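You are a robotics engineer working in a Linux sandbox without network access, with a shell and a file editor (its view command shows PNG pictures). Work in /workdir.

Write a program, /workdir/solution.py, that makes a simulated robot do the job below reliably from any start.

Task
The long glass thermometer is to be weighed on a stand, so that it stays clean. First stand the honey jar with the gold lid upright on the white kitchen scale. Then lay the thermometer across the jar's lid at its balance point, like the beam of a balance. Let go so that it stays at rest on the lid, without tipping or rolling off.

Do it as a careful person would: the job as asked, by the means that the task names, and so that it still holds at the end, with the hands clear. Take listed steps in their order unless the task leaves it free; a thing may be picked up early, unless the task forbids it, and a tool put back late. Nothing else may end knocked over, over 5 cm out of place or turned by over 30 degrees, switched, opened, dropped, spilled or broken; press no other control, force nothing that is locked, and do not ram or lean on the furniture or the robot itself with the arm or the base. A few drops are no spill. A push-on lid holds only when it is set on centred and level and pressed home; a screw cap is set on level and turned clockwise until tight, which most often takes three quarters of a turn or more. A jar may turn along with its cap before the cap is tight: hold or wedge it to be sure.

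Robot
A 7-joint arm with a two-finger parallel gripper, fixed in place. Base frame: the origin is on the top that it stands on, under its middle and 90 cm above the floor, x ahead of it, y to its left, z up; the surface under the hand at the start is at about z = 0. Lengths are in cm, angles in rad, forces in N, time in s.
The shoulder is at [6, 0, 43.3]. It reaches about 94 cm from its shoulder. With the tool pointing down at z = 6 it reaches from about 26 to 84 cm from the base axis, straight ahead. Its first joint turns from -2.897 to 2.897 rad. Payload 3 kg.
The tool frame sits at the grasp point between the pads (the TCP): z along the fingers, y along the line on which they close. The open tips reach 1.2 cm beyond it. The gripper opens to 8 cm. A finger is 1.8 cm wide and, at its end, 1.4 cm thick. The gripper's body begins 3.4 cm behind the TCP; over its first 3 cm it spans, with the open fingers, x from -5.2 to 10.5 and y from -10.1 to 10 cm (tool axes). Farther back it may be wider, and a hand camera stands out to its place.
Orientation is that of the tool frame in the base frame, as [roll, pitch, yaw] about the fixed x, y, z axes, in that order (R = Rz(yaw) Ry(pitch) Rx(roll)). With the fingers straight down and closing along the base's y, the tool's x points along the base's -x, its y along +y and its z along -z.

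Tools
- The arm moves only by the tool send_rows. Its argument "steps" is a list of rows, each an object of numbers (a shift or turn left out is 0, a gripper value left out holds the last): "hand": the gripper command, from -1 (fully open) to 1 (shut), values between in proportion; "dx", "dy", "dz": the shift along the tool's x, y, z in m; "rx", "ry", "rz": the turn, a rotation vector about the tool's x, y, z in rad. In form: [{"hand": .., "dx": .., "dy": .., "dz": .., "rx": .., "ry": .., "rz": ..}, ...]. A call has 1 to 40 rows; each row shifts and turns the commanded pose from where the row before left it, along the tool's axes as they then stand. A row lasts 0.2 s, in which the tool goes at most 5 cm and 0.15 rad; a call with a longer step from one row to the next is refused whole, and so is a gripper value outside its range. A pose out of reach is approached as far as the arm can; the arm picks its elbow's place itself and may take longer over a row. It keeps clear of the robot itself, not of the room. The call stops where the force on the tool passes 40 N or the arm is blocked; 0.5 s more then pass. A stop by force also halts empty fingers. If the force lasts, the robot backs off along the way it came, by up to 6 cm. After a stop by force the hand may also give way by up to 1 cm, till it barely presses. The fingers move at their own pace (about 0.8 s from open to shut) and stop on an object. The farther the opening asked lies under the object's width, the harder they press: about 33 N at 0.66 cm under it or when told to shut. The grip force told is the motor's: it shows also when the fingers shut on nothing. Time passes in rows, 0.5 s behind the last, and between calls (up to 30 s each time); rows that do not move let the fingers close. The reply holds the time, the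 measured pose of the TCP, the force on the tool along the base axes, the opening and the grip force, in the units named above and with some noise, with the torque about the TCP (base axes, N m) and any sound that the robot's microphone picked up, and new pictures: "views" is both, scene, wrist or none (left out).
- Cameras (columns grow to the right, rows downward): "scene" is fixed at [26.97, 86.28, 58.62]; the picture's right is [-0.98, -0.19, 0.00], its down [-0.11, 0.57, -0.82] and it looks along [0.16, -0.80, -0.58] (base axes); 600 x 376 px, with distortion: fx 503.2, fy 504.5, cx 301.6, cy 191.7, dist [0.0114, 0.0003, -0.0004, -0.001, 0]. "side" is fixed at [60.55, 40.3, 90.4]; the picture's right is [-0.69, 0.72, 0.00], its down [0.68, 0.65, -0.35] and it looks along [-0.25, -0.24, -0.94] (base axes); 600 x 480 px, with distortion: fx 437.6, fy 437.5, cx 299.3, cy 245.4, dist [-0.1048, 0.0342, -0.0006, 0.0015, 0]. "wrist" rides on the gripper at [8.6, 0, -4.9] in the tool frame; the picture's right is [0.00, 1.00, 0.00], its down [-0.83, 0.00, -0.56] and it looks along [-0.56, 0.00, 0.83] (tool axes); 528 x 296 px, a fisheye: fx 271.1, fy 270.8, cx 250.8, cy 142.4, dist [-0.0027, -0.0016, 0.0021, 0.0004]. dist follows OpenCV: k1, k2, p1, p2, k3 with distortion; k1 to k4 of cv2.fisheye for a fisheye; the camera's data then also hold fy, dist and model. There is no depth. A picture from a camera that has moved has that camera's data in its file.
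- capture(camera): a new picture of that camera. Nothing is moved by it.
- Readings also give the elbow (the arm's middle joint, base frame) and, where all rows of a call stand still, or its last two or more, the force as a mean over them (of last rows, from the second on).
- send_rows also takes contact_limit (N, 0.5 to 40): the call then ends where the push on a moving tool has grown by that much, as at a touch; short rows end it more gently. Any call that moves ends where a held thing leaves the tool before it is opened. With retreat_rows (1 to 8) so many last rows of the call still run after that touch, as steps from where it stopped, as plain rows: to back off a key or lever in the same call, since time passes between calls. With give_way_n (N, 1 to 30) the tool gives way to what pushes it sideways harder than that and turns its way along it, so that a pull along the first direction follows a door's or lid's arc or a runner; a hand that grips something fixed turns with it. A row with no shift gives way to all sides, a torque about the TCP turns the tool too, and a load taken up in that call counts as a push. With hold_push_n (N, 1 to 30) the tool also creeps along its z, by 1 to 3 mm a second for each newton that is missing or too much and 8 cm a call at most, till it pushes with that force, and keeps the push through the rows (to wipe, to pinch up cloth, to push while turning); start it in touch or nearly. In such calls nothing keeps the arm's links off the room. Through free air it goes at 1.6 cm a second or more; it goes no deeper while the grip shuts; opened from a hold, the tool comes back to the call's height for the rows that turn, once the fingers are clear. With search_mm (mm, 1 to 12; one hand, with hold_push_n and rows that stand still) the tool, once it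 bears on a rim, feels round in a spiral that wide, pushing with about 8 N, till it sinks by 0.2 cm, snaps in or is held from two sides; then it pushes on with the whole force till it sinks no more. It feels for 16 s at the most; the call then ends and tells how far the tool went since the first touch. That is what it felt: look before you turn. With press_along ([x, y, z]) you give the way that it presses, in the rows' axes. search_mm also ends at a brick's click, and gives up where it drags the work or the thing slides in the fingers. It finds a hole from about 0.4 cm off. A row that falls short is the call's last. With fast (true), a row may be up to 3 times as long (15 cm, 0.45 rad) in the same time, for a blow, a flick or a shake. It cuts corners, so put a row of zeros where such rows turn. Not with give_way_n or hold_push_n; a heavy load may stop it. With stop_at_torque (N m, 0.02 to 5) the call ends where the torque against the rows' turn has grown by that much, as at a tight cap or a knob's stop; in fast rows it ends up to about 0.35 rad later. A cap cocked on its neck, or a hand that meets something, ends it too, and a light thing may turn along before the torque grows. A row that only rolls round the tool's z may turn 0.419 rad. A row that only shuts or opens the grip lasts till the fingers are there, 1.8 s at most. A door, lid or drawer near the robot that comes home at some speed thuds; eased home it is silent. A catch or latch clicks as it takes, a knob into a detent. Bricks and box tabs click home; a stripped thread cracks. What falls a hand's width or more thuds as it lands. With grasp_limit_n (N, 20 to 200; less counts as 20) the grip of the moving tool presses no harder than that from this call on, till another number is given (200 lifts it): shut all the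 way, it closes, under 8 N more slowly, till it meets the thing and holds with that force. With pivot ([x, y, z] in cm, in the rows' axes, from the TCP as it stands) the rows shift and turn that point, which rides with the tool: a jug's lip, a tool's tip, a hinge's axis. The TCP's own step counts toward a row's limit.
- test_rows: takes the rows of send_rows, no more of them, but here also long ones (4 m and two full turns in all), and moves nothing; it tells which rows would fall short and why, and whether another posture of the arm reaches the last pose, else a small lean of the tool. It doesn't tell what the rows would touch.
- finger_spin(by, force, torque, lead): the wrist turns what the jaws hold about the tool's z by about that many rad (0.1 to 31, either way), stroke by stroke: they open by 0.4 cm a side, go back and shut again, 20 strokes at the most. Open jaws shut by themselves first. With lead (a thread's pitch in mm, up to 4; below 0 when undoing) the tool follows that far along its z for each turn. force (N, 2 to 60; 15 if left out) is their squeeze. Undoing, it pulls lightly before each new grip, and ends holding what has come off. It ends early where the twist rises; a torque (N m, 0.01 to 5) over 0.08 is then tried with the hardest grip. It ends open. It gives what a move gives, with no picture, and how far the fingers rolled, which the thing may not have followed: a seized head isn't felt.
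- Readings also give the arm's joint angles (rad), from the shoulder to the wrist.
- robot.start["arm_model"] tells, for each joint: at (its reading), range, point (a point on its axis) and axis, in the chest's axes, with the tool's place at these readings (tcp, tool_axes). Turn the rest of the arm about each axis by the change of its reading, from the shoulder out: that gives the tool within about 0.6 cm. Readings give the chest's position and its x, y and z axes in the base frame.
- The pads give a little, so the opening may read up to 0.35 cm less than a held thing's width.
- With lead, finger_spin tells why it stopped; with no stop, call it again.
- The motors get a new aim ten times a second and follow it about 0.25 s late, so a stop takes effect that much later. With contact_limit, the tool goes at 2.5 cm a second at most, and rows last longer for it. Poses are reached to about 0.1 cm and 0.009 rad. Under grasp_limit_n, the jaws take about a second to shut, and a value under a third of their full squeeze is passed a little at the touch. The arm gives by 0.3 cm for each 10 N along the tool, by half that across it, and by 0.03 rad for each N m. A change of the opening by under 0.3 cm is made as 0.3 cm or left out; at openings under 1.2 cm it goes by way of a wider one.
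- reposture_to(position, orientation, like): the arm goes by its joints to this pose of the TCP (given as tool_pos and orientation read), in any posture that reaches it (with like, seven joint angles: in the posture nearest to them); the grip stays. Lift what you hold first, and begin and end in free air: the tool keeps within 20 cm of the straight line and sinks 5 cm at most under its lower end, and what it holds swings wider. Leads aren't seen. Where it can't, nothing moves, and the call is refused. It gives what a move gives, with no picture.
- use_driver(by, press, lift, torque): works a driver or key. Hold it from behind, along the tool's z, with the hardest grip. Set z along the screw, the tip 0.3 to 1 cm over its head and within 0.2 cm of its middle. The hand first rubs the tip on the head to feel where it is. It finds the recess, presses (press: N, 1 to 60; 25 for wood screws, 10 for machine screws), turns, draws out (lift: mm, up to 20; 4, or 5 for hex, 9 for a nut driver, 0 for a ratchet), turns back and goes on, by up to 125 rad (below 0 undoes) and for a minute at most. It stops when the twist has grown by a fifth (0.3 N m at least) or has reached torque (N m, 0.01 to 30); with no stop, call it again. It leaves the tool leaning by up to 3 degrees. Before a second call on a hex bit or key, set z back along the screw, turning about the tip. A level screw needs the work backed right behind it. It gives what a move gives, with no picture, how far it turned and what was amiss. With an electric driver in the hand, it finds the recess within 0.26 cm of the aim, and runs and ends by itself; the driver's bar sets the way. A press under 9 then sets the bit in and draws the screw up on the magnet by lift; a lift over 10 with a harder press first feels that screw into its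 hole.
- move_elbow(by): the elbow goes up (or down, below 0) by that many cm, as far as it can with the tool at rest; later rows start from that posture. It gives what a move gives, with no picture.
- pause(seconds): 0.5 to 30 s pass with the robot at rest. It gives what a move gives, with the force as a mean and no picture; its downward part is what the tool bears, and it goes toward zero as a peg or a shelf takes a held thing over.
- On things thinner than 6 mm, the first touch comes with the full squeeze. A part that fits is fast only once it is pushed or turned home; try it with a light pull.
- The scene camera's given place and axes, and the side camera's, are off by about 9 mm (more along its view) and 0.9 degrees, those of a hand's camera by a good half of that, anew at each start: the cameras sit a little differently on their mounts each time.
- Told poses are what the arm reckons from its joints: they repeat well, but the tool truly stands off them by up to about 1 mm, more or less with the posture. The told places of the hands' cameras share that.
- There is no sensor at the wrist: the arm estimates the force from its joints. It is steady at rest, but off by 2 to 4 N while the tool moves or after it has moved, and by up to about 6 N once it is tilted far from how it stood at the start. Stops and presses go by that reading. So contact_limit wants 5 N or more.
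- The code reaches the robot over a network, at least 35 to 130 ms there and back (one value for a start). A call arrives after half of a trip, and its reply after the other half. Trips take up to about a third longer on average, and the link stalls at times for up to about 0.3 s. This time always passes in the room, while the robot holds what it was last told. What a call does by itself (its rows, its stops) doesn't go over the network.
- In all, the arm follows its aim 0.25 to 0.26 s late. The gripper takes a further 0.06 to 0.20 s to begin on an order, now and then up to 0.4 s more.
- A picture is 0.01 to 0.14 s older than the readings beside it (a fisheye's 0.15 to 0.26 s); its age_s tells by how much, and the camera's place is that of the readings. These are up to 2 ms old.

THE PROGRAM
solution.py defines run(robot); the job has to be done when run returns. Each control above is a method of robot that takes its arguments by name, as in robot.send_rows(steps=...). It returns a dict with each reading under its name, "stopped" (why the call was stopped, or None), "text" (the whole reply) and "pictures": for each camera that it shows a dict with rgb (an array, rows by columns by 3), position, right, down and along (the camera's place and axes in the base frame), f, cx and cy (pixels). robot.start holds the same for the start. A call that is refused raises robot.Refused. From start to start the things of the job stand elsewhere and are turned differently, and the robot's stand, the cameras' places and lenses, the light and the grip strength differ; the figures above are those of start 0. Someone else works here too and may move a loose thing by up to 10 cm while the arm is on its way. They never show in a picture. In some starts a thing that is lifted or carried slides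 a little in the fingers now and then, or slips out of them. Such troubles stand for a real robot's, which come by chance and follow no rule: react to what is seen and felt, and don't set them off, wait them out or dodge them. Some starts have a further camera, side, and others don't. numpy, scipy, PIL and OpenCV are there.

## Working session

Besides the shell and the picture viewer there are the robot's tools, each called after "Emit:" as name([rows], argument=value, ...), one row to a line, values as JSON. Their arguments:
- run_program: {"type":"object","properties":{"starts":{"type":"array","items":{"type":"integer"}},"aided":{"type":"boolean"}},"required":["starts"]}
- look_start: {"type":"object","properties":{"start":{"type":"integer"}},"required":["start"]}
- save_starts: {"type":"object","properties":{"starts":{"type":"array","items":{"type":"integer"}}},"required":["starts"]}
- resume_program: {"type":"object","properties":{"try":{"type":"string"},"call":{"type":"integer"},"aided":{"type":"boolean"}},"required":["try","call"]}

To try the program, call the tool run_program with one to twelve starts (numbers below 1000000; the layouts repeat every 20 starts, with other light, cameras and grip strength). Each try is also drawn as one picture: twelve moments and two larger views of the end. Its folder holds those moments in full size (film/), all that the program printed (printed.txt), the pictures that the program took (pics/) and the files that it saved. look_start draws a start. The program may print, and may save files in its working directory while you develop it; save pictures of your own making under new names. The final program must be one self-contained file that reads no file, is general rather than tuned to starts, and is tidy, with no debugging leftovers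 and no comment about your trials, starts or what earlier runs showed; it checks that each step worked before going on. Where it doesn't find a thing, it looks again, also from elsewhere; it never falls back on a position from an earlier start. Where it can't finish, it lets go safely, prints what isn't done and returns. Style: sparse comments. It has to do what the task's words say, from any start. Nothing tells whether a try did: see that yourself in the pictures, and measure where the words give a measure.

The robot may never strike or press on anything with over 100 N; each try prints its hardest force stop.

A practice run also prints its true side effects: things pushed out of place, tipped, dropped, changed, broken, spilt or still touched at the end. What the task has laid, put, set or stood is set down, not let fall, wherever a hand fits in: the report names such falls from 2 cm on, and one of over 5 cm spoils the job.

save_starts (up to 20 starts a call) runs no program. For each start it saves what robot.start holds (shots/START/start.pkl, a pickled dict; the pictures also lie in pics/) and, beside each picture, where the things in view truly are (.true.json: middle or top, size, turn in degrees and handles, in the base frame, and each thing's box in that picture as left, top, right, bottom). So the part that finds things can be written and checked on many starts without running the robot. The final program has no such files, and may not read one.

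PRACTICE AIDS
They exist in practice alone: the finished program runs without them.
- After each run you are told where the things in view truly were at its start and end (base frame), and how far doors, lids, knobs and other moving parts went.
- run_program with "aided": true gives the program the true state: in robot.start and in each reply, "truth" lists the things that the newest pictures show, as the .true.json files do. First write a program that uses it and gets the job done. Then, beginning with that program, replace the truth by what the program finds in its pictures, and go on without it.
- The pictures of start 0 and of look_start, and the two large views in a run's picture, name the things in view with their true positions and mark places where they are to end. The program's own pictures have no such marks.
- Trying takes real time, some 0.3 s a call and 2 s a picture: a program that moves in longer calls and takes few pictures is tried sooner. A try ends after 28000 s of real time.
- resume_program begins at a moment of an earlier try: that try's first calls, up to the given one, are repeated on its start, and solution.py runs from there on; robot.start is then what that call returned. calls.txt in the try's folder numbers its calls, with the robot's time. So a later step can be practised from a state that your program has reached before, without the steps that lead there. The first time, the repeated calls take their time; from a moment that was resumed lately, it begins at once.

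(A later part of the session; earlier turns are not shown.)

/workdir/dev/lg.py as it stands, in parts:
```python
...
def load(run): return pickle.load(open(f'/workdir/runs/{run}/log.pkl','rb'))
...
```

View /workdir/dev/final_a.png

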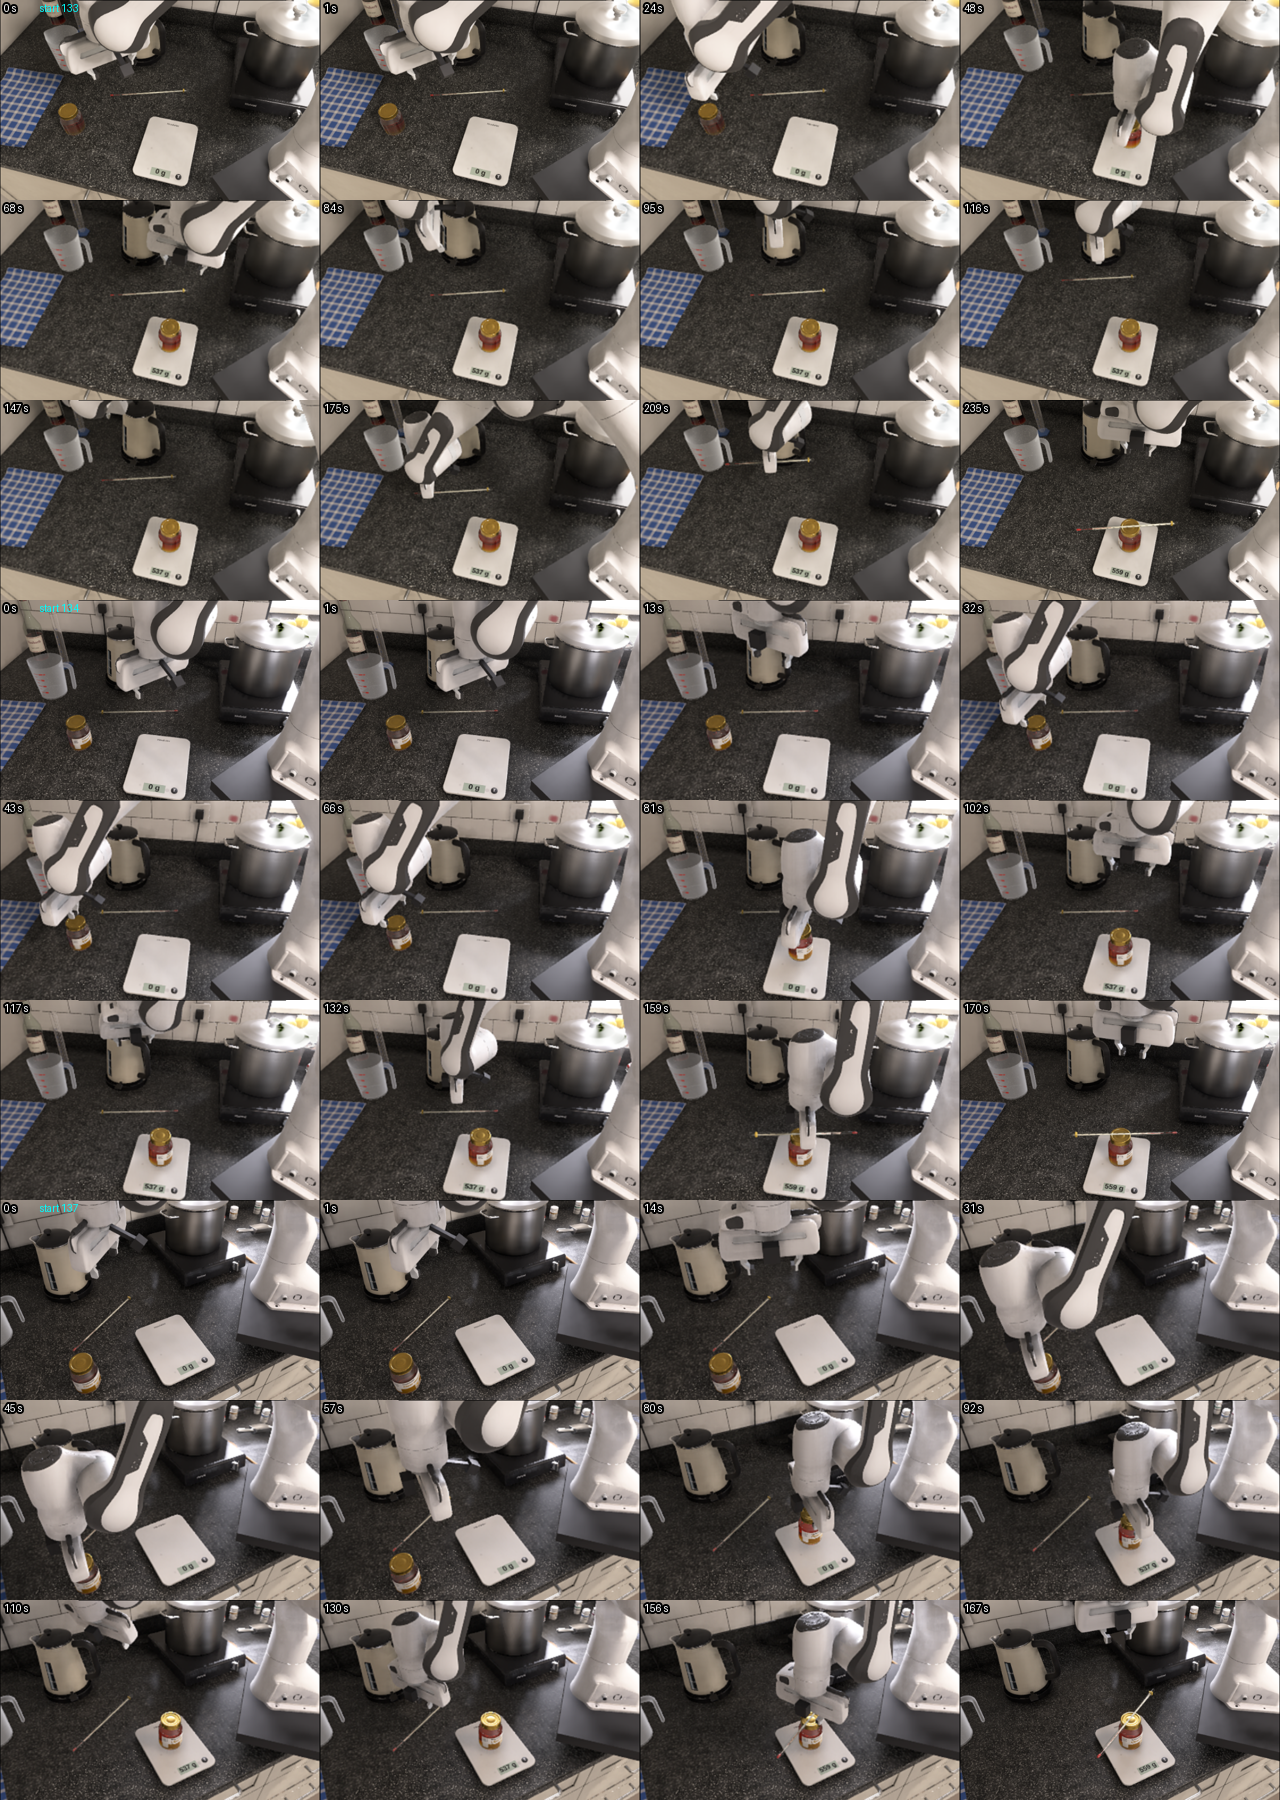

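View /workdir/dev/final_b.png

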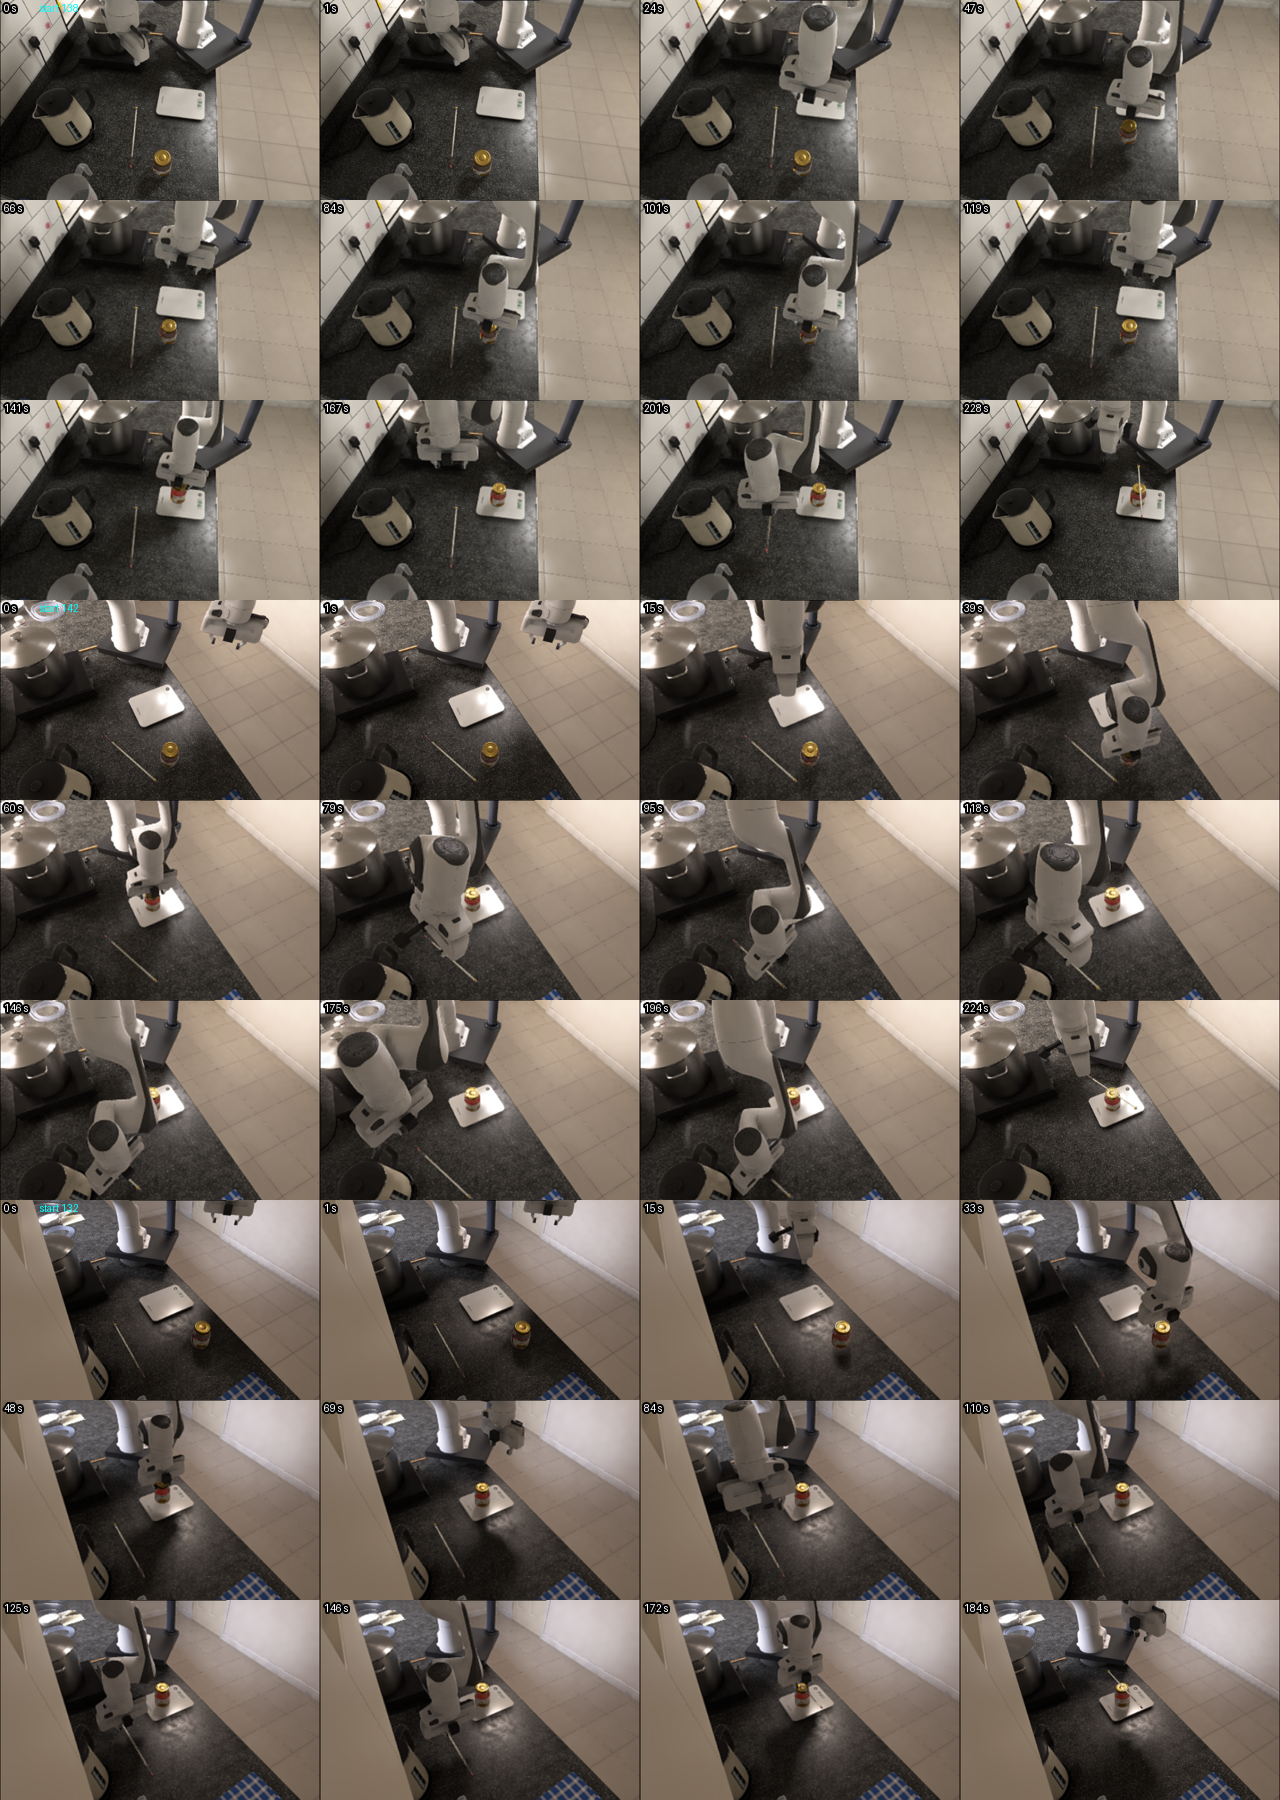

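```bash
cd /workdir; python - <<'E'
from PIL import Image, ImageDraw
import glob,json
rows=[(134,6,10),(137,6,10),(138,6,10),(138,12,16)]
out=Image.new('RGB',(4*352,4*198))
for r,(s,a,b) in enumerate(rows):
    fs=sorted(glob.glob(f'runs/044_start{s}/pics/*wrist.png'))[a:b]
    for c,f in enumerate(fs):
        im=Image.open(f).convert('RGB').resize((352,198)); p=json.load(open(f[:-3]+'json'))['position']
        ImageDraw.Draw(im).text((2,2),f'{s} {f.split("/")[-1][:3]} cam {p}',fill=(0,255,255)); out.paste(im,(352*c,198*r))
out.save('dev/final_c.png')
E
for s in 134 137; do sed -n 18,30p runs/044_start$s/calls.txt | tr '\n' ';'; echo; done;  sed -n 20,56p runs/044_start138/calls.txt | tr '\n' ';'
```

```text
18 36.2 s send_rows;19 38.1 s send_rows;20 39.0 s send_rows;21 39.9 s send_rows;22 41.8 s send_rows;23 43.4 s pause;24 45.1 s send_rows;25 46.8 s send_rows;26 48.2 s send_rows;27 49.1 s send_rows;28 52.5 s reposture_to;29 53.4 s send_rows;30 57.5 s reposture_to;
18 35.9 s send_rows;19 37.8 s send_rows;20 38.8 s send_rows;21 39.7 s send_rows;22 41.3 s send_rows;23 42.8 s pause;24 44.5 s send_rows;25 46.1 s send_rows;26 47.7 s send_rows;27 48.6 s send_rows;28 51.7 s reposture_to;29 52.7 s send_rows;30 56.3 s reposture_to;
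20 40.0 s send_rows;21 41.0 s send_rows;22 42.8 s send_rows;23 43.8 s send_rows;24 46.7 s send_rows;25 48.3 s pause;26 50.1 s send_rows;27 51.7 s send_rows;28 53.1 s send_rows;29 54.1 s send_rows;30 57.6 s reposture_to;31 58.6 s send_rows;32 62.6 s reposture_to;33 63.6 s send_rows;34 65.5 s send_rows;35 67.0 s reposture_to;36 71.2 s send_rows;37 72.2 s send_rows;38 74.9 s send_rows;39 75.9 s send_rows;40 77.8 s send_rows;41 78.8 s send_rows;42 79.8 s send_rows;43 81.5 s pause;44 82.6 s send_rows;45 83.6 s send_rows;46 85.2 s send_rows;47 86.2 s send_rows;48 87.5 s send_rows;49 88.5 s send_rows;50 90.3 s send_rows;51 91.3 s send_rows;52 92.8 s send_rows;53 93.8 s send_rows;54 95.6 s send_rows;55 96.6 s send_rows;56 98.2 s send_rows;
```

View /workdir/dev/final_c.png

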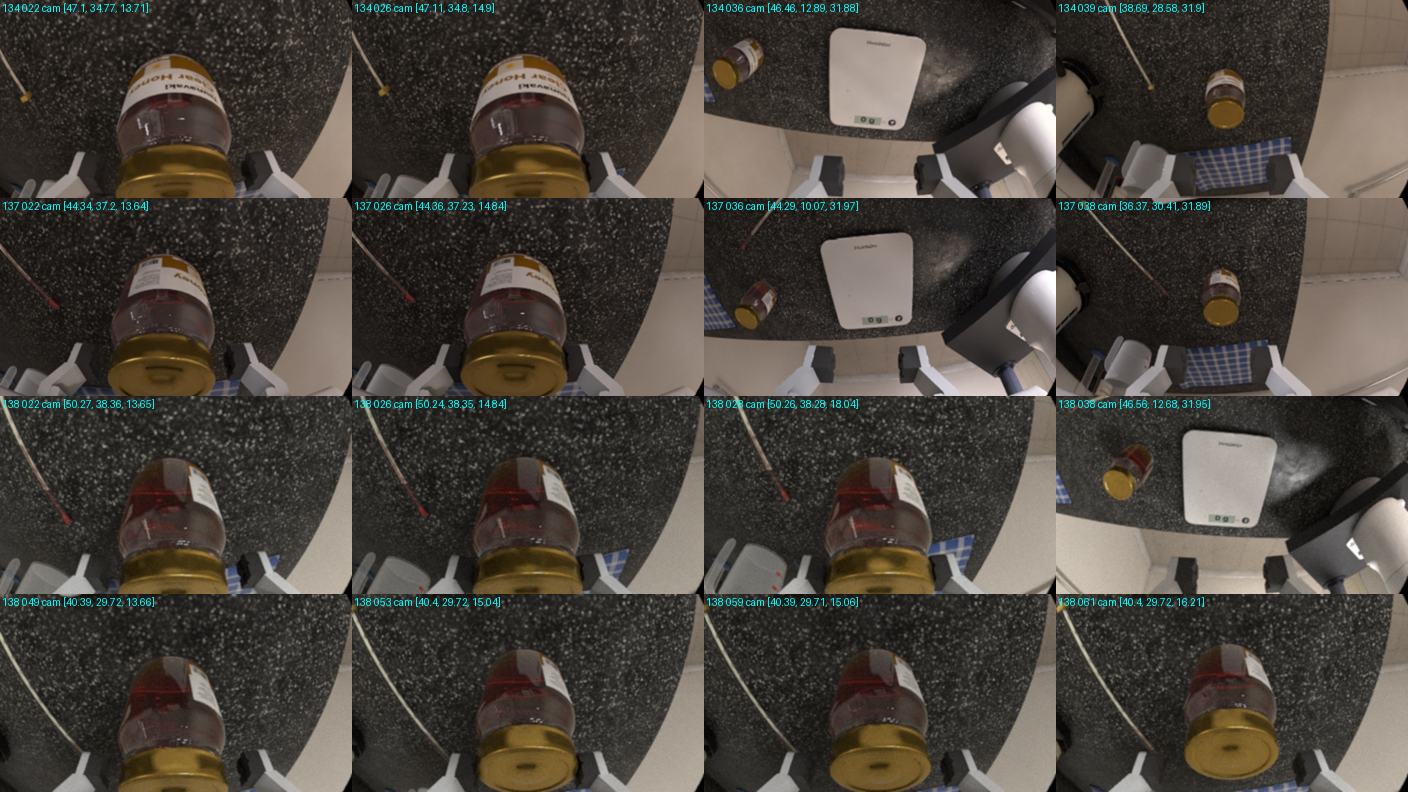

